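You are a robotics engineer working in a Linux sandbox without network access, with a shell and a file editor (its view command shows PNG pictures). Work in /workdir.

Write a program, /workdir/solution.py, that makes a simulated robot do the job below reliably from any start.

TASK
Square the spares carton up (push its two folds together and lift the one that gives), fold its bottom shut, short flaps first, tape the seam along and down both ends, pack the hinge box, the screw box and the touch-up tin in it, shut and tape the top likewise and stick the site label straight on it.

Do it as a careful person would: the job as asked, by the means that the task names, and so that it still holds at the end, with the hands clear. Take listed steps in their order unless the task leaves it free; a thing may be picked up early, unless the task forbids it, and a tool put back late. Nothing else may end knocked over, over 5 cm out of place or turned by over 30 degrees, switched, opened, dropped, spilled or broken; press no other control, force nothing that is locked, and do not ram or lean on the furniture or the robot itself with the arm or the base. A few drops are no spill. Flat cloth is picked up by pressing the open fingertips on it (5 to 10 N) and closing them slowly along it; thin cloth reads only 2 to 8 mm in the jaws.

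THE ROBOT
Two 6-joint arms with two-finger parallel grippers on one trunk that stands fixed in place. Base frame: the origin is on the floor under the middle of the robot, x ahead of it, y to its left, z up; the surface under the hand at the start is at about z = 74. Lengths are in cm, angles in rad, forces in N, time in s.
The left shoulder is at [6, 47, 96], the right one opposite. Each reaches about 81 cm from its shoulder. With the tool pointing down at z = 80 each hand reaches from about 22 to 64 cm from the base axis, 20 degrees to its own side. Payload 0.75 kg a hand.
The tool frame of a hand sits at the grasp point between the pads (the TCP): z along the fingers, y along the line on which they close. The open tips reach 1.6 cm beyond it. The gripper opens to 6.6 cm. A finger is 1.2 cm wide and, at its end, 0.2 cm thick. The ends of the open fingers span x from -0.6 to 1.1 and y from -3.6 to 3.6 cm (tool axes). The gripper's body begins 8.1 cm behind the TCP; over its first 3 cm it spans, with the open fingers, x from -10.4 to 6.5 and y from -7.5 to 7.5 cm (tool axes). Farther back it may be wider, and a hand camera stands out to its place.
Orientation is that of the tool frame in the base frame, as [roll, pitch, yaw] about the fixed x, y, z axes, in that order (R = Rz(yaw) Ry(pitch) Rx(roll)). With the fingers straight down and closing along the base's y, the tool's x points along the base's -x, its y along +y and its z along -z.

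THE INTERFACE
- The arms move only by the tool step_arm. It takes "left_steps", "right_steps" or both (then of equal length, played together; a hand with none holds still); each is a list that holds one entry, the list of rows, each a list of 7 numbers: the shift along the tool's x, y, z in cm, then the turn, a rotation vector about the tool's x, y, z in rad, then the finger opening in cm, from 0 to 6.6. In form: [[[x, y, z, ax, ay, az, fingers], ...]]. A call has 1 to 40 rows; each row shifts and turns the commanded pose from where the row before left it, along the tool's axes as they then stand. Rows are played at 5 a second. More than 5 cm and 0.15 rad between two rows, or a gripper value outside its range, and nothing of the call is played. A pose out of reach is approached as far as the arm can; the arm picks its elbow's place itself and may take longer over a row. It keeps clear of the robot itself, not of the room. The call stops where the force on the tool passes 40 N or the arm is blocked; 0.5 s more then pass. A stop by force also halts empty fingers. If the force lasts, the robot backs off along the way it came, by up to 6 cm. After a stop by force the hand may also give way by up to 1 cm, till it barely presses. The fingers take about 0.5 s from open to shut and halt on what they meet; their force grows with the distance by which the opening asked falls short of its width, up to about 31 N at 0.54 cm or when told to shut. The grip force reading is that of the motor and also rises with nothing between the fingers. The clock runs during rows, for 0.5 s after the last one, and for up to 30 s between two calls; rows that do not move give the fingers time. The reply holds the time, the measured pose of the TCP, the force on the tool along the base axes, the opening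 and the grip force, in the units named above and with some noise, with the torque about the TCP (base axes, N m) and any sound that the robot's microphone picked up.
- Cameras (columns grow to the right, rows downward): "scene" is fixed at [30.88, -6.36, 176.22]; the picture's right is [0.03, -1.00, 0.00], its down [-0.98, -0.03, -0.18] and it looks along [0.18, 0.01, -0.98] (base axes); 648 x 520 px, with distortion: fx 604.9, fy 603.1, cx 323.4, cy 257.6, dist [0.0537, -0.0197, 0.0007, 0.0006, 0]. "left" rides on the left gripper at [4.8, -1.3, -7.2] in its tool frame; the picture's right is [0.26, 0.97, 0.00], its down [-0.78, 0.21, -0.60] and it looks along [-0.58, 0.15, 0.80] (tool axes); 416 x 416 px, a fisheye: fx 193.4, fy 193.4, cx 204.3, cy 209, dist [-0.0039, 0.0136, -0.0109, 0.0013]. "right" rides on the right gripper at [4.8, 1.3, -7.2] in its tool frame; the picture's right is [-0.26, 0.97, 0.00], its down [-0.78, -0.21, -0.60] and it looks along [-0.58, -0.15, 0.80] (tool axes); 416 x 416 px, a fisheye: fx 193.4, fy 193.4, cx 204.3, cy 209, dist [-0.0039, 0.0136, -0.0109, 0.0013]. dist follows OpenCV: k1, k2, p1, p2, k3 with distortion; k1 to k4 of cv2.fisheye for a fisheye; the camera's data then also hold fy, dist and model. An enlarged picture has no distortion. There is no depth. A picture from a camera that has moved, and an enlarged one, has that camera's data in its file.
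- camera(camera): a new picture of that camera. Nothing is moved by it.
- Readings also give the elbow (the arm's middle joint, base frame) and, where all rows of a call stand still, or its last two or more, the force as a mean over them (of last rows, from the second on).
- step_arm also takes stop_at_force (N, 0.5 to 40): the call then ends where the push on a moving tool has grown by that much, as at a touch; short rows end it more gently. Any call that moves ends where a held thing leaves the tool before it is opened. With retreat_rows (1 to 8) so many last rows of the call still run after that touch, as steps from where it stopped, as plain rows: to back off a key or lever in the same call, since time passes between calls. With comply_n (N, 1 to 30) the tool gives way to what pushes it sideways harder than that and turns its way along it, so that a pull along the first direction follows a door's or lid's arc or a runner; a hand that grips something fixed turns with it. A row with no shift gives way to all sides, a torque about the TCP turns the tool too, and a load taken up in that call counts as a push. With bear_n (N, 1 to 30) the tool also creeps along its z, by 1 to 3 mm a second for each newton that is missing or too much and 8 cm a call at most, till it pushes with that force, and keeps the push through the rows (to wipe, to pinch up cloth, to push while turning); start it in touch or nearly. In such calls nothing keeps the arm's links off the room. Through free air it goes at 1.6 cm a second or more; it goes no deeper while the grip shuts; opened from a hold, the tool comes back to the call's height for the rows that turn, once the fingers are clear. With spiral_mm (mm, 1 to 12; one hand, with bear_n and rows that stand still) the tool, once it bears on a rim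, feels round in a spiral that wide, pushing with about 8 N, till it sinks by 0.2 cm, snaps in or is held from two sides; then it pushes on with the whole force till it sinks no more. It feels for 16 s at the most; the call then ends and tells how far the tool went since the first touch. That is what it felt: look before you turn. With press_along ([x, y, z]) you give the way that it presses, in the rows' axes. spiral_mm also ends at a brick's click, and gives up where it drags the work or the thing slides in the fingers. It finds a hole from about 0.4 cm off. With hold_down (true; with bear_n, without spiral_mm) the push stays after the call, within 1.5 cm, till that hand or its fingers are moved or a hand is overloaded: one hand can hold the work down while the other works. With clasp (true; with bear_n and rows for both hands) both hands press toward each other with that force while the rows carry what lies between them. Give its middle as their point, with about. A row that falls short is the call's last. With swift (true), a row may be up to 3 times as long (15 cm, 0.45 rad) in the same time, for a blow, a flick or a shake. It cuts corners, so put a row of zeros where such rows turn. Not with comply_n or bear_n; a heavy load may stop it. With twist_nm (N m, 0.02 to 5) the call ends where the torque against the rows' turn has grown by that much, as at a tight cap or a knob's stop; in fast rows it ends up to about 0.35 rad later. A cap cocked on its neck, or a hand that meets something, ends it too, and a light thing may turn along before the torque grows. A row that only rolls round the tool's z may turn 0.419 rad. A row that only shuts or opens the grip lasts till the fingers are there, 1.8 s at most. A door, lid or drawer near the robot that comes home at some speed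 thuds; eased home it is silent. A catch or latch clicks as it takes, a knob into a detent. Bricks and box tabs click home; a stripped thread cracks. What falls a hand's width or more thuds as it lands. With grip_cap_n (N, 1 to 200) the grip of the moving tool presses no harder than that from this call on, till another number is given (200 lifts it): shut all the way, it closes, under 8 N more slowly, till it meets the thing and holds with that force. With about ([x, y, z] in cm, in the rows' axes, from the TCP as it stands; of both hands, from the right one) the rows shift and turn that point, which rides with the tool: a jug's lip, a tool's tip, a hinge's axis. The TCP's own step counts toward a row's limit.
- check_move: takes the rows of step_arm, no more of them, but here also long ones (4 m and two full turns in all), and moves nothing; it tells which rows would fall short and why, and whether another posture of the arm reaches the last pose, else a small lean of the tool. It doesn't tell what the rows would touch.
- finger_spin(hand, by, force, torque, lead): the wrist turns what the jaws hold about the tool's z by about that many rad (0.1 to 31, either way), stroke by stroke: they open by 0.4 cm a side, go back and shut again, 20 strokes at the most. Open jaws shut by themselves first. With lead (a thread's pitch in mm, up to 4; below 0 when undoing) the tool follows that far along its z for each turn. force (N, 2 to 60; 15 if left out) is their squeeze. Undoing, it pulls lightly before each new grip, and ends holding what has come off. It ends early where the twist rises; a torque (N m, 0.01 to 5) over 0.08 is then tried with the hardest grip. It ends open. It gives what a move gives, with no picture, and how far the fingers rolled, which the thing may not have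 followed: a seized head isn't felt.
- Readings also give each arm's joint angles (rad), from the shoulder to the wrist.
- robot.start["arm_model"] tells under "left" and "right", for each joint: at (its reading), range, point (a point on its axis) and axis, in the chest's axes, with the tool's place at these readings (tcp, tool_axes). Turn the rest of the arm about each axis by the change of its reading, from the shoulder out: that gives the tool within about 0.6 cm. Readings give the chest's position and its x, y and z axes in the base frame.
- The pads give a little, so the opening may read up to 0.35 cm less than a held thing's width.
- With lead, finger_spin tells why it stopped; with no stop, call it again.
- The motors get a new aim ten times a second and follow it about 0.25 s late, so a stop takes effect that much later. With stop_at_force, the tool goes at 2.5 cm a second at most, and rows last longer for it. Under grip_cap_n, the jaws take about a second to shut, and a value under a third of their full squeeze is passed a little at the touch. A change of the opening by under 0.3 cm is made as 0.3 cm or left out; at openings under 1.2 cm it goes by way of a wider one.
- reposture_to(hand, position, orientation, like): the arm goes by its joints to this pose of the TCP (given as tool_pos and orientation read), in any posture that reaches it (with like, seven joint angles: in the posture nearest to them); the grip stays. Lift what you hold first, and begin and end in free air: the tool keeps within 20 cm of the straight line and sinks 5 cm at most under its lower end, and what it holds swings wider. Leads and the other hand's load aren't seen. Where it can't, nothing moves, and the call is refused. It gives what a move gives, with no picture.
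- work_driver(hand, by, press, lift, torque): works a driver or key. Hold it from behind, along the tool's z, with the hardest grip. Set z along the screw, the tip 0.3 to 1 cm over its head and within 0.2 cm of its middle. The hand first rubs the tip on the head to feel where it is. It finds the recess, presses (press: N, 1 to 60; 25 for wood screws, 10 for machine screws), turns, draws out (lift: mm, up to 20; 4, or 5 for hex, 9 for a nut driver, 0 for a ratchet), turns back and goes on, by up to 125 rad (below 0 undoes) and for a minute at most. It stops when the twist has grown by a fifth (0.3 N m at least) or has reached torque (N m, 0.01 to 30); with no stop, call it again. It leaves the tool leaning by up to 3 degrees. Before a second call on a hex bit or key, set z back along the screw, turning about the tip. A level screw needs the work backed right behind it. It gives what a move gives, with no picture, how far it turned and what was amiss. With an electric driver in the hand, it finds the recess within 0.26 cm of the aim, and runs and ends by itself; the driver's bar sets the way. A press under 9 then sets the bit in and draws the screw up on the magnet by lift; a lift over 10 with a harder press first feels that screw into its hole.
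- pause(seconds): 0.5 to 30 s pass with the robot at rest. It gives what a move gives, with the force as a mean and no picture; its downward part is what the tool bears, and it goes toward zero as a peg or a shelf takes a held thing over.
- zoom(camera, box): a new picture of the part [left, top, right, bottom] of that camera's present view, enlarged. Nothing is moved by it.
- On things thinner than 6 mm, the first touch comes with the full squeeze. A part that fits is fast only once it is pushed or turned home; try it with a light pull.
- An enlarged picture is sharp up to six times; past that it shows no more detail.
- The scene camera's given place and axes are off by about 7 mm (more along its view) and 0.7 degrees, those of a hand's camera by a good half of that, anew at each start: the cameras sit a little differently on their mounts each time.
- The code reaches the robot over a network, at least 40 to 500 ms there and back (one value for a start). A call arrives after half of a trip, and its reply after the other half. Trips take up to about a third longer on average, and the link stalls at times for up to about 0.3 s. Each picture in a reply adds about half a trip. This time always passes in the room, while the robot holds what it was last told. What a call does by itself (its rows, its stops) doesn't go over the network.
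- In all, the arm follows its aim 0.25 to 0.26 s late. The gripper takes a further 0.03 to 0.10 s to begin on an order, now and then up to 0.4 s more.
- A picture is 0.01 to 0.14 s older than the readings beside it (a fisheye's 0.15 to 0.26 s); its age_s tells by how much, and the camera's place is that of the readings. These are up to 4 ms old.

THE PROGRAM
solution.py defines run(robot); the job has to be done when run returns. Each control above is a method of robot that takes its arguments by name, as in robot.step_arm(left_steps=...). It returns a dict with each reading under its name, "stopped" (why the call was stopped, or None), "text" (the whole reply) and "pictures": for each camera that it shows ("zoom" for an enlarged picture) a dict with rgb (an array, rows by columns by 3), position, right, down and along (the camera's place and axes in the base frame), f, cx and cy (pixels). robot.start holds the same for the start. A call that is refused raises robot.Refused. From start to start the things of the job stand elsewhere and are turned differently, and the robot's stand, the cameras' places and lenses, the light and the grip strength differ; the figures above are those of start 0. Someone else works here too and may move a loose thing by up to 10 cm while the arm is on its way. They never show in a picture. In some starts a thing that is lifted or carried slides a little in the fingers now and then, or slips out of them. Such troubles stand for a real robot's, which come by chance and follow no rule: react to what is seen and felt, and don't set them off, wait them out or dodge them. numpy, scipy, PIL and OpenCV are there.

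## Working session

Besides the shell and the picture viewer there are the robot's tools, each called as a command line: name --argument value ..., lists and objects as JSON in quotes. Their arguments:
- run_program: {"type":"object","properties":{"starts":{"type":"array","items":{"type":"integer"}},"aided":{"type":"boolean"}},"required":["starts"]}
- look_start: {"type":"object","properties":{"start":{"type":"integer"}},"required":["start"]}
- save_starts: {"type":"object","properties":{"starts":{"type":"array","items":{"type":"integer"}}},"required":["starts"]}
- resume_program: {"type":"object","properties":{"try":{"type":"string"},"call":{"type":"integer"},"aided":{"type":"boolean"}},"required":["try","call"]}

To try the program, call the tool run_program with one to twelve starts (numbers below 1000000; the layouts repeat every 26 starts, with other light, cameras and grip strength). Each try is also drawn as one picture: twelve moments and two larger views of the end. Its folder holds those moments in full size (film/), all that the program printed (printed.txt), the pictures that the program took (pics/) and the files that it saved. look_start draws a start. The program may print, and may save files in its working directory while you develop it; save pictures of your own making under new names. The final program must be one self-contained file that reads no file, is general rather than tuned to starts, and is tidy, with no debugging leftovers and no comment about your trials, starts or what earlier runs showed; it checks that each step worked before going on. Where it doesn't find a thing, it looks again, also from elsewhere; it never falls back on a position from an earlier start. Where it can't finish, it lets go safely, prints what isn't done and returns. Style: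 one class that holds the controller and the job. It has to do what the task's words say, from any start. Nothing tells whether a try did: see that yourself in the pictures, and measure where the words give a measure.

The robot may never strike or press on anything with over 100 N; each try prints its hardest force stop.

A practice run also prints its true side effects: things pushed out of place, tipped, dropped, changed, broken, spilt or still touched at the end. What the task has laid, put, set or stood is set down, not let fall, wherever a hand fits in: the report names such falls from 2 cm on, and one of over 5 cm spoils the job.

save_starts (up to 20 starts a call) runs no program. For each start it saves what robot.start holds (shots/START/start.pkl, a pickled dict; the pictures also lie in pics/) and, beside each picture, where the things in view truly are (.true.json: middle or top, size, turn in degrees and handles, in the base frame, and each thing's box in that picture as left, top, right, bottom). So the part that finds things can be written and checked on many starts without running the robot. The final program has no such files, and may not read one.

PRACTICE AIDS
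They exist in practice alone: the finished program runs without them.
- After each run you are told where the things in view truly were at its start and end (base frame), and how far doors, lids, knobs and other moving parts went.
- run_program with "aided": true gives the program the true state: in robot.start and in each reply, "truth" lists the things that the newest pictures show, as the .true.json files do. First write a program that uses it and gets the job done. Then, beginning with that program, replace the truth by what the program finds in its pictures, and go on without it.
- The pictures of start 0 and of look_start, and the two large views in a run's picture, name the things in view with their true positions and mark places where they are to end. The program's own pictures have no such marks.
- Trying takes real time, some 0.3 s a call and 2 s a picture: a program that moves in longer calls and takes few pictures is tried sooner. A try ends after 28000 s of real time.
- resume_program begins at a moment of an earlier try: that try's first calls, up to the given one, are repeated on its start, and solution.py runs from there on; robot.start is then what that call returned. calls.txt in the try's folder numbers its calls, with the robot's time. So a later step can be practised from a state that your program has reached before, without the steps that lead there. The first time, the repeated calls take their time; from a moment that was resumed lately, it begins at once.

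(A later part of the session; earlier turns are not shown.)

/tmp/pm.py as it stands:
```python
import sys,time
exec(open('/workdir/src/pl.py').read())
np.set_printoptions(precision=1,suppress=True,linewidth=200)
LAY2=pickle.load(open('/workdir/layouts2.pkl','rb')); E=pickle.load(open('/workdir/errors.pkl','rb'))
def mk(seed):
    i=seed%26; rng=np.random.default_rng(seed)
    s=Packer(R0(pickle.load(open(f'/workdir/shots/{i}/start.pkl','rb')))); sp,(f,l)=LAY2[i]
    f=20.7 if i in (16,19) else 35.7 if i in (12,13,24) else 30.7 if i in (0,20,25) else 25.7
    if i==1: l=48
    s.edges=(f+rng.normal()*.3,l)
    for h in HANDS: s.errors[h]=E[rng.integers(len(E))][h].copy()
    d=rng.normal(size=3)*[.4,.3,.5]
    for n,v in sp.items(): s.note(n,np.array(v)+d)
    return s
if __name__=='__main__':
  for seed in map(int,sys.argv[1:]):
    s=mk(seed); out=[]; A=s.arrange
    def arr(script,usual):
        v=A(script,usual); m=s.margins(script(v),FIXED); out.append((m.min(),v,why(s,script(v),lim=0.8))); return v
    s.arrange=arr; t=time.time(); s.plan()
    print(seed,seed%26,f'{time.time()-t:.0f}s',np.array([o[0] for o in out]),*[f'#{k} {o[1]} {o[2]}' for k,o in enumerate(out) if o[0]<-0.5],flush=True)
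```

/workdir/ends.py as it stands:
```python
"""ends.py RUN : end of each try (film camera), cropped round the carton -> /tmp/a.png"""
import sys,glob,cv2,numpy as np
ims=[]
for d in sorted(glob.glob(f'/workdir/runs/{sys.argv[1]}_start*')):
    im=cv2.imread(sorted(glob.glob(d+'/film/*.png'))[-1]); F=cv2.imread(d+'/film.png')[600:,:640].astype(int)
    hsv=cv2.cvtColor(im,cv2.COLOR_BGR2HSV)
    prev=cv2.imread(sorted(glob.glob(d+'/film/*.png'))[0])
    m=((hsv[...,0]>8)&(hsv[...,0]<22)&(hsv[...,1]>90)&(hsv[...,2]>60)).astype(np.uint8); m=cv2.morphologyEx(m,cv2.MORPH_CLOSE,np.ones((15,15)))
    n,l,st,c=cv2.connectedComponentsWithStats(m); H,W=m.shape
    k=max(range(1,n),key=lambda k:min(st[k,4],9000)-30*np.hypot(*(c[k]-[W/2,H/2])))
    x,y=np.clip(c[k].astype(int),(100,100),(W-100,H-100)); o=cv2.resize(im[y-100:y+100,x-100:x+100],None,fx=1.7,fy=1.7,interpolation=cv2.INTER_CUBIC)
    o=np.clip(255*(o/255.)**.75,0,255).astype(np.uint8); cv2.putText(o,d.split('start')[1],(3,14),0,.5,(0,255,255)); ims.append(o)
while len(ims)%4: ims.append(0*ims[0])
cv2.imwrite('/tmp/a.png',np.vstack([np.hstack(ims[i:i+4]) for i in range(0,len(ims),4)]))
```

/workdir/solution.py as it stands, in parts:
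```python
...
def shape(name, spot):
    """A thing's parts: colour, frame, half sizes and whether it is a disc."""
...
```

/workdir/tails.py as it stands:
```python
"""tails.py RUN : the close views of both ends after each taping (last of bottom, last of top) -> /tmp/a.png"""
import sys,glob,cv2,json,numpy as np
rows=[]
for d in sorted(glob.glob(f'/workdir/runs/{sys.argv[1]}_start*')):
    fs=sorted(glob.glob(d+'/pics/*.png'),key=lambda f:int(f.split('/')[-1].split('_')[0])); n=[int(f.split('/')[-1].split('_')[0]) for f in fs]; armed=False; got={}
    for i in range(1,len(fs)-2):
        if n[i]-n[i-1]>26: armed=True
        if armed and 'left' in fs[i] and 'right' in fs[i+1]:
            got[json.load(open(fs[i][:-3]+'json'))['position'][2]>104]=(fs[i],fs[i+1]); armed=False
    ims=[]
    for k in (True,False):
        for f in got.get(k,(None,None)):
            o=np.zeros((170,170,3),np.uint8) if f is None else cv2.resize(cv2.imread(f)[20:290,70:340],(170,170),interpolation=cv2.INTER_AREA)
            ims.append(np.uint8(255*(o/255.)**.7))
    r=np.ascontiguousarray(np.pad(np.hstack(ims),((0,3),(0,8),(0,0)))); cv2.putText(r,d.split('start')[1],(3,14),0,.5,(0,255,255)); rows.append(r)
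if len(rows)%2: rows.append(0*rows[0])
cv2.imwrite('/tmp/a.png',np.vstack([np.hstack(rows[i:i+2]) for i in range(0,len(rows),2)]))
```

View /tmp/ends.png

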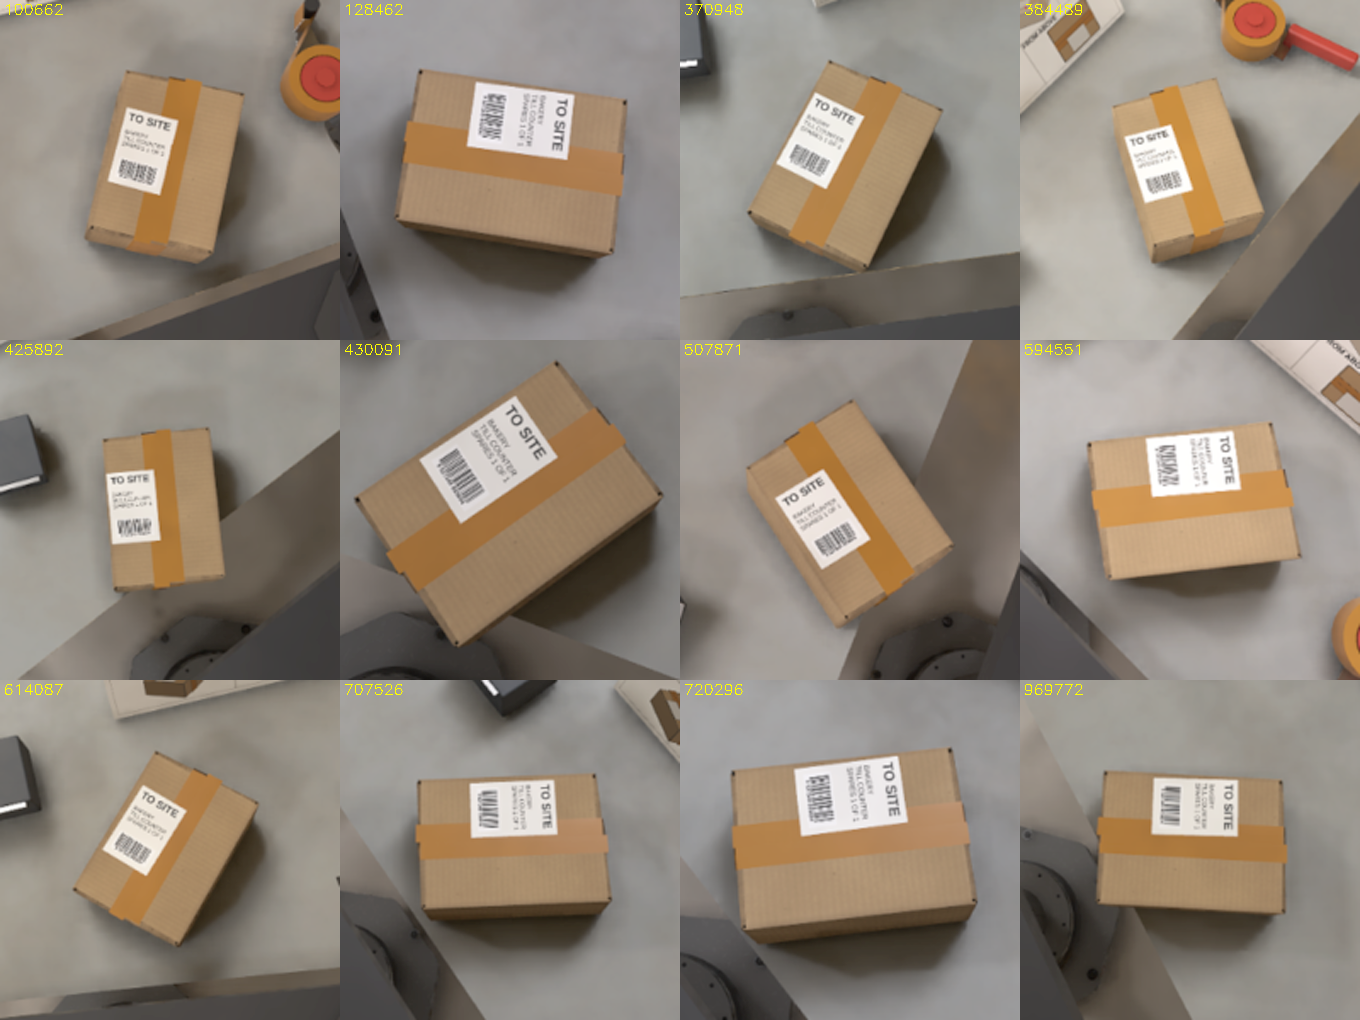

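View /tmp/tails.png

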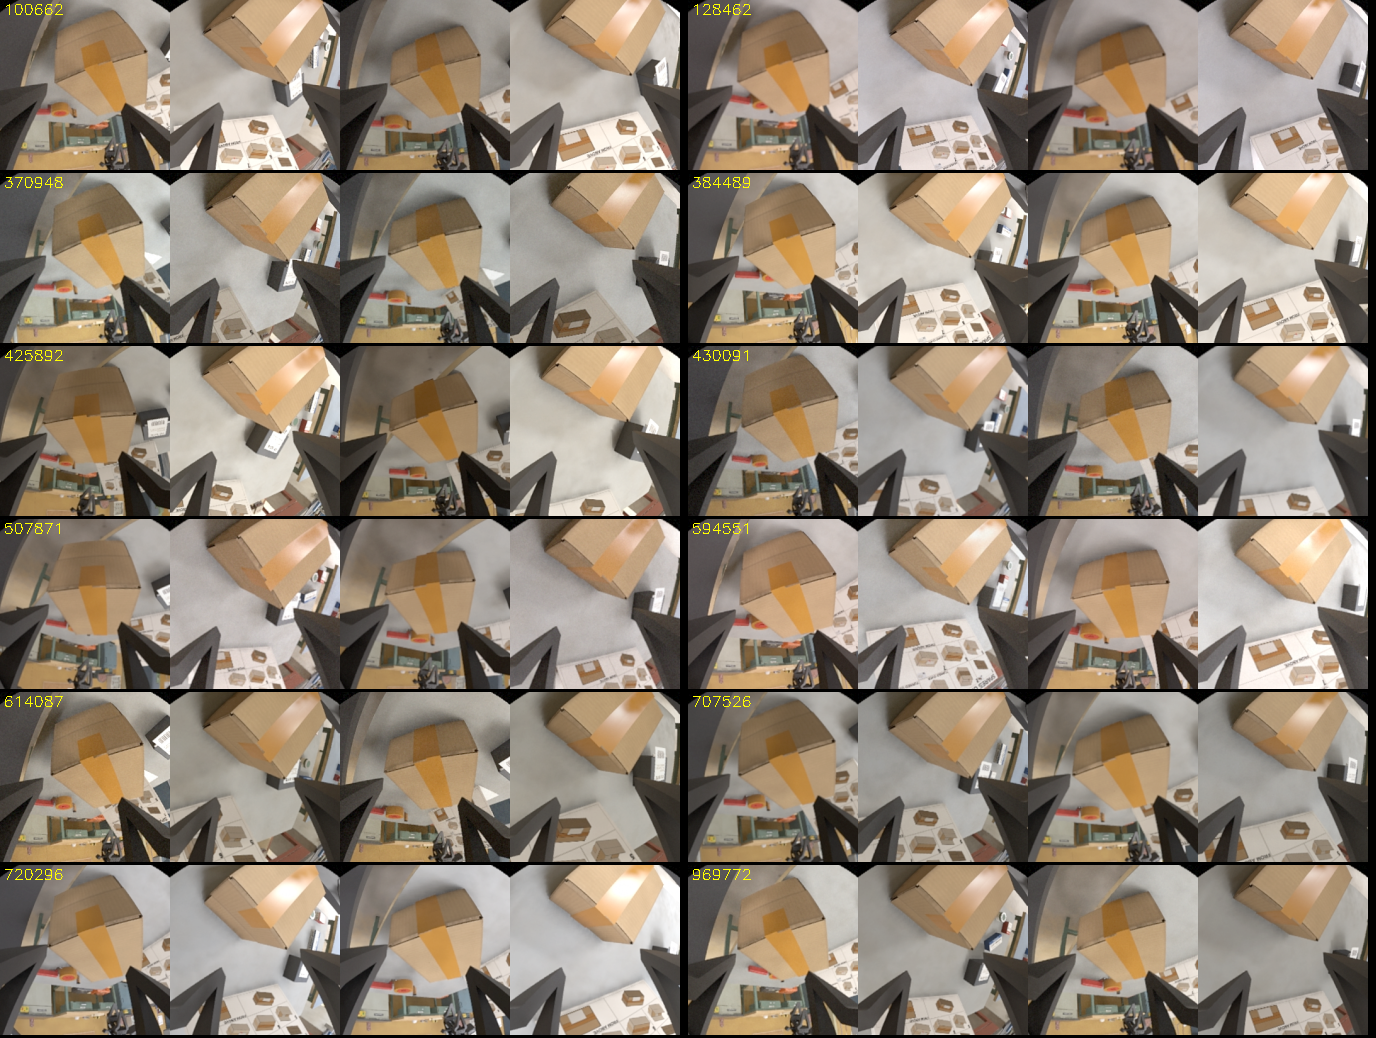

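run_program --starts '[851666,286277,72262,972481,290581,285035]'

```text
start 851666: the program ran to its end; ended at 1051 s after 496 calls; force stops 0; side effects: none; picture: runs/154_start851666/film.png
truly, at the start (base frame, cm): spares carton middle [45.0, -11.5, 74.2], turned -90.0 degrees; hinge box middle [45.1, 8.9, 75.8], turned 98.0 degrees; spares carton inside top [40.5, -11.5, 82.8], turned -90.0 degrees; screw box middle [38.4, 25.3, 75.9], turned -87.0 degrees; touch-up tin middle [28.6, 16.1, 76.0], turned -62.0 degrees; site label middle [55.5, 13.0, 81.5], turned -90.0 degrees; spares carton left bottom flap middle [36.0, -8.0, 74.9], turned to 0.0 degrees (shut 90.0, open 0.0); spares carton front bottom flap middle [35.6, -11.5, 74.2], turned to 0.0 degrees (shut 90.0, open 0.0); spares carton left wall middle [45.0, -8.0, 74.9], turned to 2.0 degrees (shut 90.0, open 0.0); spares carton back bottom flap middle [35.6, -28.5, 75.2], turned to 0.0 degrees (shut 90.0, open 0.0); spares carton back wall middle [45.0, -28.5, 75.2], turned to 178.0 degrees (shut 90.0, open 0.0); label feeder middle [58.1, 13.0, 77.7], turned -90.0 degrees; spares carton left top flap middle [54.0, -8.0, 74.9], turned to 0.0 degrees (shut 90.0, open 0.0); spares carton front top flap middle [54.4, -11.5, 74.2], turned to 0.0 degrees (shut 90.0, open 0.0); spares carton back top flap middle [54.4, -28.5, 75.2], turned to 0.0 degrees (shut 90.0, open 0.0)
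truly, at the end (base frame, cm): spares carton middle [36.3, -19.1, 79.2], turned 147.0 degrees; site label middle [43.2, -8.4, 84.5], turned -124.0 degrees; spares carton front top flap middle [38.7, -15.5, 84.3], turned to 90.1 degrees (shut 90.0, open 0.0); red tape gun middle [45.9, -53.3, 76.9], turned 5.0 degrees; spares carton left top flap middle [47.3, -16.1, 83.9], turned to 90.0 degrees (shut 90.0, open 0.0); spares carton right top flap middle [34.3, -7.2, 83.9], turned to 90.0 degrees (shut 90.0, open 0.0); spares carton left wall middle [51.0, -18.3, 79.2], turned to 87.9 degrees (shut 90.0, open 0.0); spares carton back top flap middle [42.9, -7.8, 84.3], turned to 90.3 degrees (shut 90.0, open 0.0)
truly, parts that move: spares carton left bottom flap turns from 90 (shut) to 0 (open) degrees: 0 at the start, -16.9 to 138.2 on the way, 89.7 at the end; spares carton front bottom flap turns from 90 (shut) to 0 (open) degrees: 0 at the start, -3.2 to 90.3 on the way, 90 at the end; spares carton left wall turns from 90 (shut) to 0 (open) degrees: 2 at the start, 2 to 135 on the way, 87.9 at the end; spares carton back bottom flap turns from 90 (shut) to 0 (open) degrees: 0 at the start, -0.5 to 90.3 on the way, 90 at the end; spares carton back wall turns from 90 (shut) to 0 (open) degrees: 178 at the start, 45 to 178 on the way, 92.1 at the end; spares carton left top flap turns from 90 (shut) to 0 (open) degrees: 0 at the start, -1.7 to 129.8 on the way, 90 at the end; spares carton front top flap turns from 90 (shut) to 0 (open) degrees: 0 at the start, -3 to 90.3 on the way, 90.1 at the end; spares carton back top flap turns from 90 (shut) to 0 (open) degrees: 0 at the start, -0.7 to 90.3 on the way, 90.3 at the end
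The carton is packed, taped and labelled.

start 286277: the program ran to its end; ended at 1248 s after 516 calls; force stops 0; side effects: none; picture: runs/154_start286277/film.png
truly, at the start (base frame, cm): hinge box middle [43.3, 11.3, 75.8], turned 74.0 degrees; spares carton inside top [40.0, -12.2, 82.8], turned -94.0 degrees; screw box middle [32.2, 7.8, 75.9], turned -57.0 degrees; touch-up tin middle [45.8, 25.7, 76.0], turned -175.0 degrees; site label middle [60.0, 12.0, 81.5], turned -99.0 degrees; spares carton left bottom flap middle [35.7, -8.4, 74.9], turned to 0.0 degrees (shut 90.0, open 0.0); spares carton front bottom flap middle [35.1, -11.9, 74.2], turned to 0.0 degrees (shut 90.0, open 0.0); spares carton back bottom flap middle [34.0, -28.8, 75.2], turned to 0.0 degrees (shut 90.0, open 0.0); spares carton left wall middle [44.6, -8.9, 74.9], turned to 2.0 degrees (shut 90.0, open 0.0); spares carton back wall middle [43.4, -29.4, 75.2], turned to 178.0 degrees (shut 90.0, open 0.0); label feeder middle [62.5, 11.6, 77.7], turned -99.0 degrees; spares carton left top flap middle [53.6, -9.5, 74.9], turned to 0.0 degrees (shut 90.0, open 0.0); spares carton front top flap middle [53.8, -13.0, 74.2], turned to 0.0 degrees (shut 90.0, open 0.0)
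truly, at the end (base frame, cm): spares carton middle [36.8, -18.6, 79.2], turned 147.0 degrees; site label middle [44.0, -7.4, 84.5], turned -124.0 degrees; red tape gun middle [42.6, -58.2, 76.9], turned 5.0 degrees
truly, parts that move: spares carton left bottom flap turns from 90 (shut) to 0 (open) degrees: 0 at the start, -15.6 to 137.3 on the way, 89.7 at the end; spares carton front bottom flap turns from 90 (shut) to 0 (open) degrees: 0 at the start, -3.5 to 90.3 on the way, 90 at the end; spares carton back bottom flap turns from 90 (shut) to 0 (open) degrees: 0 at the start, -0.5 to 90.3 on the way, 90 at the end; spares carton left wall turns from 90 (shut) to 0 (open) degrees: 2 at the start, 2 to 135 on the way, 87.9 at the end; spares carton back wall turns from 90 (shut) to 0 (open) degrees: 178 at the start, 45 to 178 on the way, 92.1 at the end; spares carton left top flap turns from 90 (shut) to 0 (open) degrees: 0 at the start, 0 to 129.9 on the way, 90 at the end; spares carton front top flap turns from 90 (shut) to 0 (open) degrees: 0 at the start, -2.1 to 90.3 on the way, 90.1 at the end; spares carton back top flap turns from 90 (shut) to 0 (open) degrees: 0 at the start, -1 to 90.3 on the way, 90.3 at the end
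The carton is packed, taped and labelled.

start 72262: the program ran to its end; ended at 1137 s after 512 calls; force stops 0; side effects: none; picture: runs/154_start72262/film.png
truly, at the start (base frame, cm): hinge box middle [46.7, 29.8, 75.8], turned -106.0 degrees; spares carton inside top [40.7, -10.9, 82.8], turned -71.0 degrees; screw box middle [32.3, 16.5, 75.9], turned 173.0 degrees; touch-up tin middle [29.8, 31.0, 76.0], turned -164.0 degrees; site label middle [53.5, 14.7, 81.5], turned -91.0 degrees; spares carton left bottom flap middle [35.2, -9.1, 74.9], turned to 0.0 degrees (shut 90.0, open 0.0); spares carton front bottom flap middle [36.0, -12.5, 74.2], turned to 0.0 degrees (shut 90.0, open 0.0); spares carton left wall middle [43.7, -6.1, 74.9], turned to 2.0 degrees (shut 90.0, open 0.0); spares carton back bottom flap middle [41.7, -28.5, 75.2], turned to 0.0 degrees (shut 90.0, open 0.0); spares carton left top flap middle [52.2, -3.1, 74.9], turned to 0.0 degrees (shut 90.0, open 0.0); spares carton front top flap middle [53.7, -6.2, 74.2], turned to 0.0 degrees (shut 90.0, open 0.0); spares carton back wall middle [50.5, -25.4, 75.2], turned to 178.0 degrees (shut 90.0, open 0.0); spares carton right bottom flap middle [43.2, -31.7, 74.5], turned to -0.0 degrees (shut 90.0, open 0.0); spares carton right wall middle [51.7, -28.7, 74.5], turned to 2.0 degrees (shut 90.0, open 0.0); spares carton back top flap middle [59.4, -22.3, 75.2], turned to 0.0 degrees (shut 90.0, open 0.0); spares carton right top flap middle [60.2, -25.7, 74.5], turned to -0.0 degrees (shut 90.0, open 0.0)
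truly, at the end (base frame, cm): spares carton middle [36.8, -18.0, 79.2], turned 146.0 degrees; site label middle [44.3, -7.3, 84.5], turned -123.0 degrees; red tape gun middle [47.0, -48.8, 76.9], turned 6.0 degrees
truly, parts that move: spares carton left bottom flap turns from 90 (shut) to 0 (open) degrees: 0 at the start, -17.3 to 139.9 on the way, 89.7 at the end; spares carton front bottom flap turns from 90 (shut) to 0 (open) degrees: 0 at the start, -2.3 to 90.3 on the way, 90 at the end; spares carton left wall turns from 90 (shut) to 0 (open) degrees: 2 at the start, 2 to 135 on the way, 88.3 at the end; spares carton back bottom flap turns from 90 (shut) to 0 (open) degrees: 0 at the start, -0.6 to 90.3 on the way, 90 at the end; spares carton left top flap turns from 90 (shut) to 0 (open) degrees: 0 at the start, 0 to 129.9 on the way, 90 at the end; spares carton front top flap turns from 90 (shut) to 0 (open) degrees: 0 at the start, -2.9 to 90.3 on the way, 90.1 at the end; spares carton back wall turns from 90 (shut) to 0 (open) degrees: 178 at the start, 45 to 178 on the way, 91.7 at the end; spares carton right bottom flap turns from 90 (shut) to 0 (open) degrees: -0 at the start, -16.5 to 139 on the way, 89.7 at the end
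The carton is packed, taped and labelled.

start 972481: the program ran to its end; ended at 1346 s after 530 calls; force stops 0; side effects: none; picture: runs/154_start972481/film.png
truly, at the start (base frame, cm): spares carton middle [42.2, -6.6, 74.2], turned -102.0 degrees; hinge box middle [42.3, 26.4, 75.8], turned -65.0 degrees; spares carton inside top [37.9, -5.7, 82.8], turned -102.0 degrees; screw box middle [38.9, 41.5, 75.9], turned 171.0 degrees; touch-up tin middle [30.3, 20.3, 76.0], turned 22.0 degrees; site label middle [56.5, 17.7, 81.5], turned -104.0 degrees; spares carton left bottom flap middle [34.2, -1.3, 74.9], turned to 0.0 degrees (shut 90.0, open 0.0); spares carton front bottom flap middle [33.1, -4.7, 74.2], turned to 0.0 degrees (shut 90.0, open 0.0); spares carton left wall middle [43.0, -3.2, 74.9], turned to 2.0 degrees (shut 90.0, open 0.0); spares carton back bottom flap middle [29.6, -21.3, 75.2], turned to 0.0 degrees (shut 90.0, open 0.0); label feeder middle [59.0, 17.1, 77.7], turned -104.0 degrees; spares carton back wall middle [38.8, -23.2, 75.2], turned to 178.0 degrees (shut 90.0, open 0.0); spares carton left top flap middle [51.8, -5.0, 74.9], turned to 0.0 degrees (shut 90.0, open 0.0); spares carton front top flap middle [51.4, -8.5, 74.2], turned to 0.0 degrees (shut 90.0, open 0.0); spares carton back top flap middle [47.9, -25.1, 75.2], turned to 0.0 degrees (shut 90.0, open 0.0)
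truly, at the end (base frame, cm): spares carton middle [36.0, -17.9, 79.2], turned 142.0 degrees; site label middle [44.5, -7.8, 84.5], turned -129.0 degrees; red tape gun middle [46.4, -47.5, 76.9], turned -12.0 degrees; spares carton front top flap middle [38.7, -14.5, 84.3], turned to 90.1 degrees (shut 90.0, open 0.0); spares carton left top flap middle [47.2, -15.9, 83.9], turned to 90.0 degrees (shut 90.0, open 0.0); spares carton left wall middle [50.7, -18.5, 79.2], turned to 87.9 degrees (shut 90.0, open 0.0)
truly, parts that move: spares carton left bottom flap turns from 90 (shut) to 0 (open) degrees: 0 at the start, -19.1 to 137.1 on the way, 89.7 at the end; spares carton front bottom flap turns from 90 (shut) to 0 (open) degrees: 0 at the start, -4.5 to 90.3 on the way, 90 at the end; spares carton left wall turns from 90 (shut) to 0 (open) degrees: 2 at the start, 2 to 135 on the way, 87.9 at the end; spares carton back bottom flap turns from 90 (shut) to 0 (open) degrees: 0 at the start, -0.4 to 90.3 on the way, 90 at the end; spares carton back wall turns from 90 (shut) to 0 (open) degrees: 178 at the start, 45 to 178 on the way, 92.1 at the end; spares carton left top flap turns from 90 (shut) to 0 (open) degrees: 0 at the start, 0 to 129.9 on the way, 90 at the end; spares carton front top flap turns from 90 (shut) to 0 (open) degrees: 0 at the start, -1.3 to 90.3 on the way, 90.1 at the end; spares carton back top flap turns from 90 (shut) to 0 (open) degrees: 0 at the start, -1.5 to 90.3 on the way, 90.3 at the end
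The carton is packed, taped and labelled.

start 290581: the program ran to its end; ended at 1239 s after 580 calls; force stops 0; side effects: none; picture: runs/154_start290581/film.png
truly, at the start (base frame, cm): spares carton middle [37.1, -19.2, 74.2], turned -88.0 degrees; hinge box middle [44.0, 6.6, 75.8], turned -87.0 degrees; spares carton inside top [32.7, -19.3, 82.8], turned -88.0 degrees; screw box middle [33.9, 4.1, 75.9], turned -132.0 degrees; touch-up tin middle [36.5, 21.0, 76.0], turned 161.0 degrees; site label middle [52.0, 13.2, 81.5], turned -87.0 degrees; spares carton left bottom flap middle [28.0, -16.0, 74.9], turned to 0.0 degrees (shut 90.0, open 0.0); label feeder middle [54.6, 13.3, 77.7], turned -87.0 degrees; spares carton front bottom flap middle [27.7, -19.5, 74.2], turned to 0.0 degrees (shut 90.0, open 0.0); spares carton left wall middle [37.0, -15.7, 74.9], turned to 2.0 degrees (shut 90.0, open 0.0); spares carton left top flap middle [46.0, -15.4, 74.9], turned to 0.0 degrees (shut 90.0, open 0.0); spares carton front top flap middle [46.5, -18.9, 74.2], turned to 0.0 degrees (shut 90.0, open 0.0); spares carton back bottom flap middle [28.3, -36.5, 75.2], turned to 0.0 degrees (shut 90.0, open 0.0); spares carton back wall middle [37.7, -36.1, 75.2], turned to 178.0 degrees (shut 90.0, open 0.0)
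truly, at the end (base frame, cm): spares carton middle [32.5, -20.9, 79.2], turned 140.0 degrees; site label middle [40.8, -11.3, 84.5], turned -132.0 degrees; spares carton front top flap middle [35.3, -17.6, 84.3], turned to 90.1 degrees (shut 90.0, open 0.0); spares carton left top flap middle [43.8, -19.3, 83.9], turned to 90.0 degrees (shut 90.0, open 0.0); spares carton left wall middle [47.2, -22.0, 79.2], turned to 88.0 degrees (shut 90.0, open 0.0); spares carton back top flap middle [40.5, -10.6, 84.3], turned to 90.3 degrees (shut 90.0, open 0.0); spares carton right top flap middle [32.0, -8.9, 83.9], turned to 90.0 degrees (shut 90.0, open 0.0); red tape gun middle [52.3, -56.8, 76.9], turned 18.0 degrees
truly, parts that move: spares carton left bottom flap turns from 90 (shut) to 0 (open) degrees: 0 at the start, -15.6 to 138.2 on the way, 89.7 at the end; spares carton front bottom flap turns from 90 (shut) to 0 (open) degrees: 0 at the start, -3.1 to 90.3 on the way, 90 at the end; spares carton left wall turns from 90 (shut) to 0 (open) degrees: 2 at the start, 2 to 135 on the way, 88 at the end; spares carton left top flap turns from 90 (shut) to 0 (open) degrees: 0 at the start, 0 to 129.9 on the way, 90 at the end; spares carton front top flap turns from 90 (shut) to 0 (open) degrees: 0 at the start, -2.7 to 90.3 on the way, 90.1 at the end; spares carton back bottom flap turns from 90 (shut) to 0 (open) degrees: 0 at the start, -0.9 to 90.3 on the way, 90 at the end; spares carton back wall turns from 90 (shut) to 0 (open) degrees: 178 at the start, 45 to 178 on the way, 92 at the end; spares carton back top flap turns from 90 (shut) to 0 (open) degrees: 0 at the start, -1.3 to 90.3 on the way, 90.3 at the end
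The carton is packed, taped and labelled.

start 285035: the program ran to its end; ended at 1318 s after 580 calls; force stops 0; side effects: none; picture: runs/154_start285035/film.png
truly, at the start (base frame, cm): hinge box middle [42.7, 7.1, 75.8], turned 93.0 degrees; spares carton inside top [48.6, -24.8, 82.8], turned -126.0 degrees; screw box middle [35.7, -7.7, 75.9], turned -65.0 degrees; touch-up tin middle [32.4, 5.1, 76.0], turned 14.0 degrees; site label middle [55.9, 1.4, 81.5], turned -95.0 degrees; spares carton back wall middle [42.2, -41.1, 75.2], turned to 178.0 degrees (shut 90.0, open 0.0); spares carton back bottom flap middle [34.6, -35.6, 75.2], turned to 0.0 degrees (shut 90.0, open 0.0); spares carton right bottom flap middle [32.8, -38.6, 74.5], turned to -0.0 degrees (shut 90.0, open 0.0); spares carton back top flap middle [49.8, -46.6, 75.2], turned to 0.0 degrees (shut 90.0, open 0.0); label feeder middle [58.5, 1.2, 77.7], turned -95.0 degrees; spares carton front bottom flap middle [44.6, -21.9, 74.2], turned to 0.0 degrees (shut 90.0, open 0.0); spares carton left wall middle [54.3, -24.5, 74.9], turned to 2.0 degrees (shut 90.0, open 0.0); spares carton left bottom flap middle [47.0, -19.2, 74.9], turned to 0.0 degrees (shut 90.0, open 0.0); spares carton front top flap middle [59.8, -32.9, 74.2], turned to 0.0 degrees (shut 90.0, open 0.0); spares carton left top flap middle [61.5, -29.9, 74.9], turned to 0.0 degrees (shut 90.0, open 0.0); red tape gun middle [53.3, -69.6, 76.9], turned 9.0 degrees
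truly, at the end (base frame, cm): spares carton middle [31.0, -27.7, 79.2], turned 145.0 degrees; site label middle [38.5, -17.3, 84.5], turned -126.0 degrees; spares carton front top flap middle [33.5, -24.2, 84.3], turned to 90.1 degrees (shut 90.0, open 0.0); spares carton left top flap middle [42.1, -25.1, 83.9], turned to 90.0 degrees (shut 90.0, open 0.0); spares carton back top flap middle [38.0, -16.7, 84.3], turned to 90.3 degrees (shut 90.0, open 0.0); spares carton right top flap middle [29.4, -15.8, 83.9], turned to 90.0 degrees (shut 90.0, open 0.0); spares carton left wall middle [45.7, -27.4, 79.2], turned to 87.9 degrees (shut 90.0, open 0.0); spares carton right wall middle [25.8, -13.4, 79.2], turned to 87.9 degrees (shut 90.0, open 0.0); spares carton back wall middle [40.5, -13.1, 79.2], turned to 92.1 degrees (shut 90.0, open 0.0)
truly, parts that move: spares carton back wall turns from 90 (shut) to 0 (open) degrees: 178 at the start, 45 to 178 on the way, 92.1 at the end; spares carton back bottom flap turns from 90 (shut) to 0 (open) degrees: 0 at the start, -0.5 to 90.3 on the way, 90 at the end; spares carton right bottom flap turns from 90 (shut) to 0 (open) degrees: -0 at the start, -20 to 138.2 on the way, 89.7 at the end; spares carton back top flap turns from 90 (shut) to 0 (open) degrees: 0 at the start, -1.5 to 90.3 on the way, 90.3 at the end; spares carton front bottom flap turns from 90 (shut) to 0 (open) degrees: 0 at the start, -4.1 to 90.3 on the way, 90 at the end; spares carton left wall turns from 90 (shut) to 0 (open) degrees: 2 at the start, 2 to 135 on the way, 87.9 at the end; spares carton left bottom flap turns from 90 (shut) to 0 (open) degrees: 0 at the start, -19.5 to 135.1 on the way, 89.7 at the end; spares carton front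 top flap turns from 90 (shut) to 0 (open) degrees: 0 at the start, -2.4 to 90.3 on the way, 90.1 at the end
The carton is packed, taped and labelled.
```

```bash
cd /workdir; python3 ends.py 154; cp /tmp/a.png /tmp/ends.png; python3 tails.py 154; python3 - <<'E'
import cv2,numpy as np
a=cv2.imread('/tmp/ends.png'); b=cv2.imread('/tmp/a.png'); b=cv2.resize(b,(a.shape[1],b.shape[0]*a.shape[1]//b.shape[1])); cv2.imwrite('/tmp/ends.png',np.vstack([a,b]))
E
cmp solution.py final_152.py && cmp solution.py runs/154_start285035/solution.py && echo same; cat pm.py; ls runs/152_start78964/pics/*.png | sed 's/.*\///; s/.png//' | sort -n | tr '\n' ' '; sed -n '/def pack/,/def stick_label/p' solution.py | head -80
```

```text
same
"""pm.py COLS SCALE RUN_START:n,n : montage of pics/ -> /tmp/a.png"""
import sys,glob,cv2,numpy as np
cols,scale=int(sys.argv[1]),float(sys.argv[2]); ims=[]; crop=None
for a in sys.argv[3:]:
    if a.startswith('crop='): crop=list(map(int,a[5:].split(','))) if a[5:] else None; continue
    r,cs=a.split(':'); run,st=r.split('_')
    for c in cs.split(','):
        f=sorted(glob.glob(f'/workdir/runs/{run}_start{st}/pics/*.png')); f=[x for x in f if int(x.split('/')[-1].split('_')[0])>=int(c)][0]
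        im=cv2.imread(f)
        if crop and 'scene' in f: im=im[crop[1]:crop[3],crop[0]:crop[2]]
        im=cv2.resize(im,None,fx=scale,fy=scale,interpolation=cv2.INTER_CUBIC if scale>1 else cv2.INTER_AREA)
        cv2.putText(im,f"{st}:{f.split('/')[-1]}",(3,12),0,.4,(0,255,255)); ims.append(im)
H=max(i.shape[0] for i in ims); W=max(i.shape[1] for i in ims)
ims=[np.pad(i,((0,H-i.shape[0]+2),(0,W-i.shape[1]+2),(0,0))) for i in ims]
while len(ims)%cols: ims.append(ims[0]*0)
cv2.imwrite('/tmp/a.png',np.vstack([np.hstack(ims[i:i+cols]) for i in range(0,len(ims),cols)]))
000_left 000_right 000_scene 004_scene 006_left 009_left 011_left 014_left 016_left 019_left 021_left 024_left 028_left 031_left 033_left 037_right 040_right 042_right 044_right 047_right 049_right 052_right 054_right 057_right 060_right 062_right 063_scene 067_left 084_scene 085_right 086_scene 089_left 101_left 102_right 103_scene 107_left 108_right 109_scene 116_right 117_scene 120_left 121_right 122_scene 143_right 144_scene 146_right 147_scene 150_right 151_scene 154_left 155_right 156_scene 167_right 168_scene 171_left 172_right 173_scene 179_right 180_scene 183_left 184_right 185_scene 196_right 197_scene 200_left 201_right 202_scene 215_left 216_right 217_scene 230_left 231_right 232_scene 236_right 242_right 243_scene 247_right 248_scene 293_right 294_scene 305_right 306_scene 309_left 310_right 311_scene 316_left 317_right 318_scene 326_right 327_scene 332_left 333_right 334_scene 347_right 348_scene 351_left 352_right 353_scene 363_right 364_scene 367_left 373_right 374_scene 381_left 387_right 388_scene 395_left 406_scene 407_right 408_scene 411_left 417_right 418_scene 425_left 426_right 427_scene 433_right 434_scene 437_left 438_right 439_scene 449_right 450_scene 453_left 454_right 455_scene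 467_left 468_right 469_scene 481_left 482_right 483_scene 487_right 493_right 494_scene 499_right 500_scene 536_right 537_scene 547_right 548_scene 551_left 552_right 553_scene 557_left 558_scene 565_right 566_scene 568_right 569_scene 571_right 572_scene 586_right 587_scene def packing(name, spot, height=2.4):
    """Lowers one of the goods, held at this height over its bottom, between the upright flaps."""
    def hand(share, up):
        along, roll = np.multiply(PLACES[name], share)
        place = [along, np.interp(up, (2, 6, 12, 20), (-2.2, -2.5, -2.7, -1.6)), up + height * cos(roll) + GOODS[name][1] / 2 * abs(sin(roll))]
        return placed(spot, TABLE + 1) @ pose(place, Ry(-roll) @ Rz(-90) @ axes(X * sin(PITCH) - Z * cos(PITCH), -X))
    return setting_down([hand(0, 20), hand(0.3, 12), hand(0.9, 6), hand(1, 2), hand(1, 0)], GOODS[name][1])


def drawing(state, start, end):
    """The right hand presses on the lid of the taped carton and draws it along; bottom up, that works only along the seam."""
    def hand(spot, up):
        return placed(spot, RIM[state]) @ tip_at([0, -1.5, up], axes(-Z * cos(12) - Y * sin(12), Y), (0.6, 0, 1.6))
    return [dict(right=hand(start, 4), jaws={'right': 6.6}, free=True),
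            dict(right=[hand(start, 0)] * 2, push={'right': [0 * Z, (-18 if state == 'upright' else -8) * Z]}, speed=6),
            dict(right=hand(end, 0), speed=5, passes=hull(placed(end), RIM[state] - TABLE, 0), rests=footprint(end) - 2 * X),
            dict(right=[hand(end, up) for up in (0, 5)], push=unloaded('right'))]


def label_grip(turn=-15):
    """The left hand on the end of the label, turned by so much, in a frame at that end with x away from the label."""
    return pose(R=Rz(180) @ Ry(20 / cos(turn))) @ tip_at(1.6 * X, Rz(turn) @ axes(X, Y))


def peeling(spot, grip):
    """The left hand takes the label by the end that overhangs its feeder and draws it off."""
    def hand(away, up, short=0):
        return back(placed(spot, LABEL_HEIGHT) @ pose([-6.05 - away, 0, 0.55 + up], Rz(180)) @ grip, short)
    return [dict(left=hand(0, 0, 7), jaws={'left': 2.6}, free=True), dict(left=hand(0, 0, 2), speed=5, settle=['left']), dict(left=hand(0, 0), speed=4),
            dict(jaws={'left': 0}, wait=3, grip_cap_n=200),
            dict(left=[hand(2, 0.3), hand(5, 0.8), hand(9, 2), hand(12, 5)], speed=6),
            dict(left=hand(12, 14), speed=8, load=LABEL_LOAD)]


def clasping(hand, pivot, roll, slope, away=0.0, twist=0):
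    """The hand against a long wall of the shut carton, which is rolled about the line between the hands."""
    inward = SIDE[hand] * Y
    R = Ry(twist) @ axes(inward * cos(slope) - Z * sin(slope), Z)
    return pivot @ pose(R=Ry(roll)) @ tip_at(-inward * (8.9 + away + 0.6 * abs(sin(slope))), R)


def sliding(start, end, roll=0, slope=32):
    """Turns the shut, inverted carton and slides it across, lightly clasped between both hands; roll and slope are the right one's."""
    def hands(hand, spot, away=0, up=0):
        pivot = placed(spot, RIM['inverted'] - 6 + up) @ pose(X)
        return clasping(hand, pivot, *((np.clip(180 - spot[2], 0, 25), 42) if hand == 'left' else (roll, slope)), away)
    way = np.linspace(start[:3], end[:3], 3)
    return [dict(left=hands('left', start, 3), jaws={'left': 5.5}, free=True), dict(right=hands('right', start, 3), jaws={'right': 5.5}, free=True),
            dict(both(hands, start), speed=5),
            dict(push={hand: 6 * SIDE[hand] * Rz(start[2])[:, 1] for hand in HANDS}),
            dict(both(lambda hand, spot: hands(hand, spot, up=0.6), *way), speed=5, passes=hull(placed(end), 18.8, 0), rests=footprint(end)),
            dict(both(hands, end), push=unloaded(*HANDS)),
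            dict(both(lambda hand, away: hands(hand, end, away), 3))]


def flipping(start, end):
    """Clasps the inverted carton by its long walls, at its centre of mass, and turns it over in the air.

    The hands are crossed, so that all four fingertips bear and the carton cannot swing between two of them.
    """
    def hands(hand, frame, roll=0, away=0):
        twist = -45 * SIDE[hand]
        return clasping(hand, frame, roll, 8 * cos(roll + twist), away, twist)
    pivot, high, rolls = placed(start, RIM['inverted'] - 6.5), placed(end, 94), range(0, 181, 15)
    swept = [hull(high @ pose(R=Ry(roll)) @ pose(6.5 * Z), 0, -18.8) for roll in rolls[::2]]
    return [dict(left=hands('left', pivot, 0, 2.5), jaws={'left': 5.5}, free=True), dict(right=hands('right', pivot, 0, 2.5), jaws={'right': 5.5}, free=True),
            dict(both(hands, pivot), speed=5),
            dict(push={hand: 11 * SIDE[hand] * pivot[:3, 1] for hand in HANDS}),
            dict(both(hands, shifted(pivot, 3.3 * Z)), speed=8),
            dict(both(lambda hand, roll: hands(hand, high, roll), *rolls), speed=10, passes=np.vstack(swept)),
            dict(both(lambda hand, height: hands(hand, placed(end, height), 180), 84, 80.7), speed=6,
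                 rests=footprint(end), passes=hull(placed(end), 19, 0)),
            dict(push=unloaded(*HANDS)),
            dict(both(lambda hand, away: hands(hand, placed(end, 82), 180, away), 3), speed=6)]


def on_label(rim, along, across, up=0.0):
    """The right hand with its fingertips on the label."""
    return rim @ tip_at([along, LABEL_START[1] + across, up], axes(-Z * cos(33) - Y * sin(33), Y), (0.6, 0, 1.6))
```

View /tmp/ends.png

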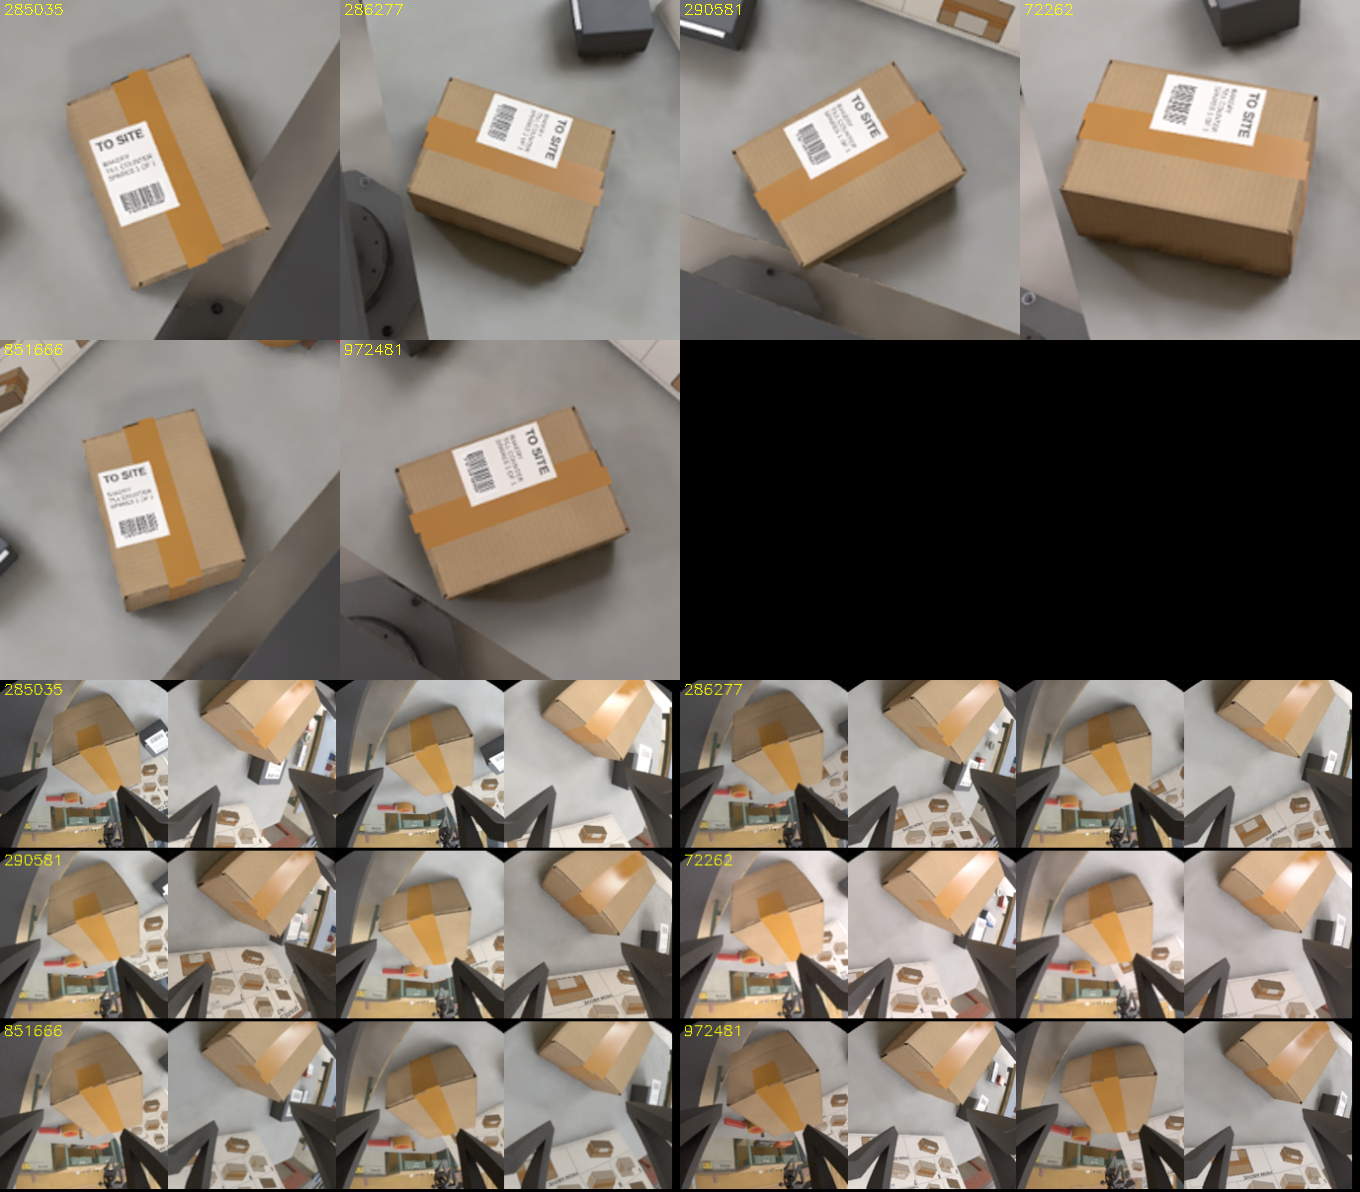

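```bash
cd /workdir; cat > goods.py <<'E'
import sys,glob,cv2,numpy as np
ims=[]
for d in sorted(glob.glob('/workdir/runs/15[234]_start*')):
    fs=sorted(glob.glob(d+'/pics/*.png'),key=lambda f:int(f.split('/')[-1].split('_')[0])); n=[int(f.split('/')[-1].split('_')[0]) for f in fs]
    g=[i for i in range(1,len(n)) if n[i]-n[i-1]>26][-1]
    lone=[i for i in range(g) if 'left' in fs[i] and n[i+1]-n[i]>1][-1]
    f=[fs[i] for i in range(lone,g) if 'scene' in fs[i]][int(sys.argv[1])]
    o=cv2.resize(cv2.imread(f)[170:420,290:540],(225,225),interpolation=cv2.INTER_AREA); o=np.uint8(255*(o/255.)**.6)
    cv2.putText(o,d.split('start')[1],(3,14),0,.5,(0,255,255)); ims.append(o)
cv2.imwrite('/tmp/a.png',np.vstack([np.hstack(ims[i:i+6]) for i in range(0,30,6)]))
E
python3 goods.py 1
```

```text
(no output)
```

View /tmp/a.png

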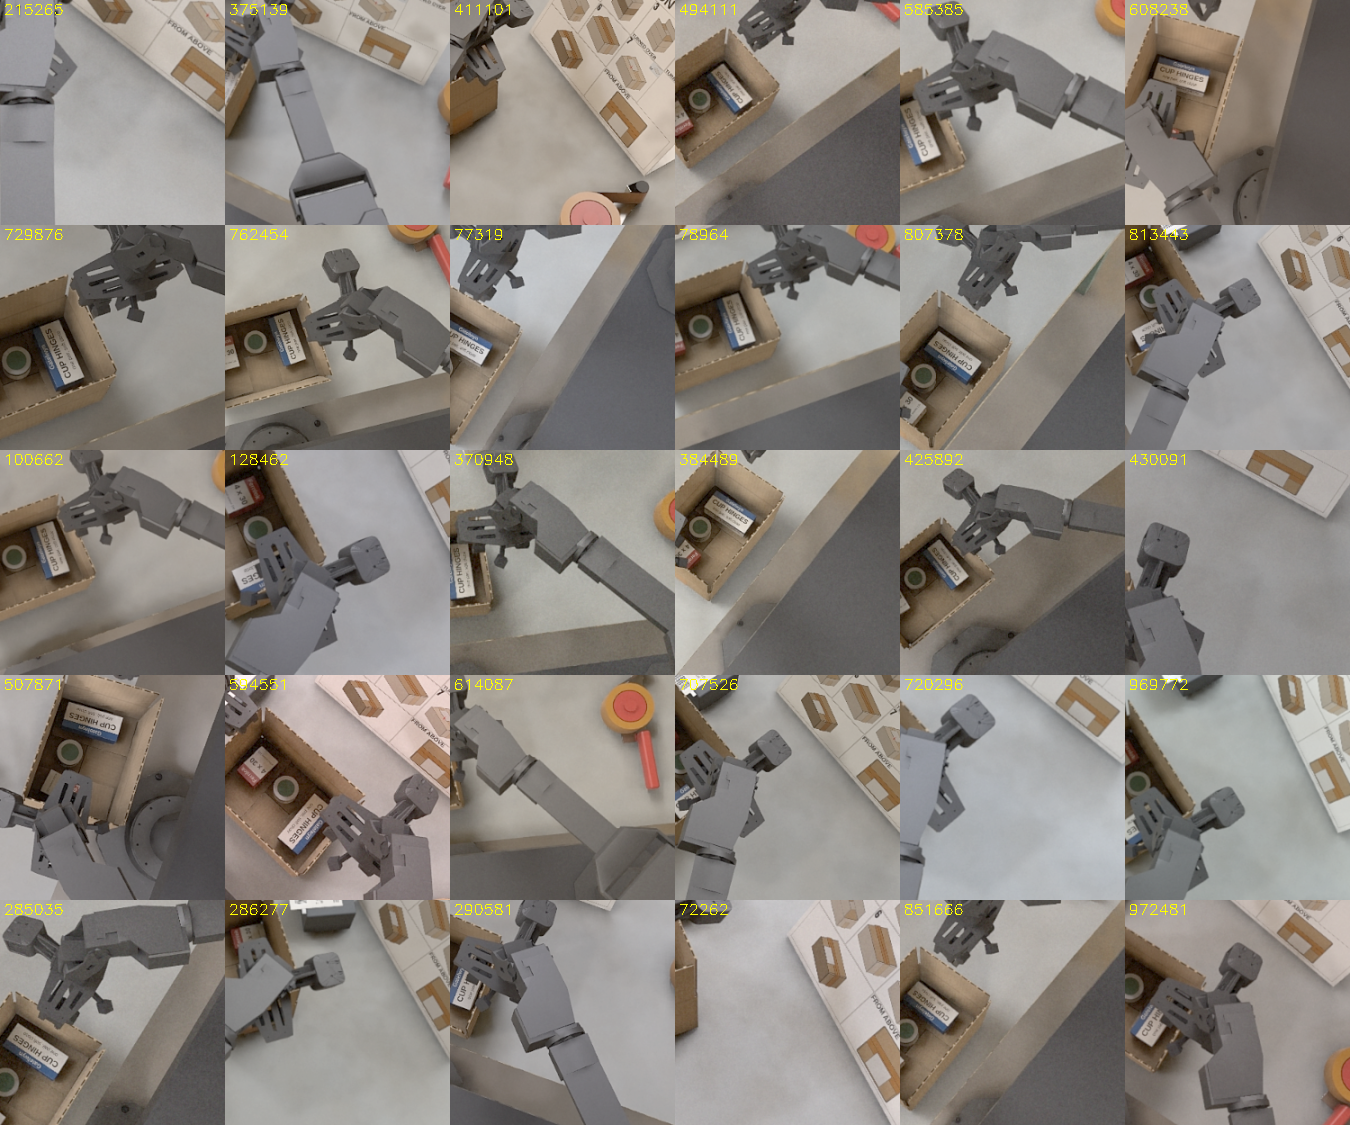

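```bash
cd /workdir; sed -i "s/if 'scene' in fs\[i\]\]/if 'left' in fs[i]]/; s/\[170:420,290:540\]/[30:330,58:358]/" goods.py; python3 goods.py 1
```

```text
(no output)
```

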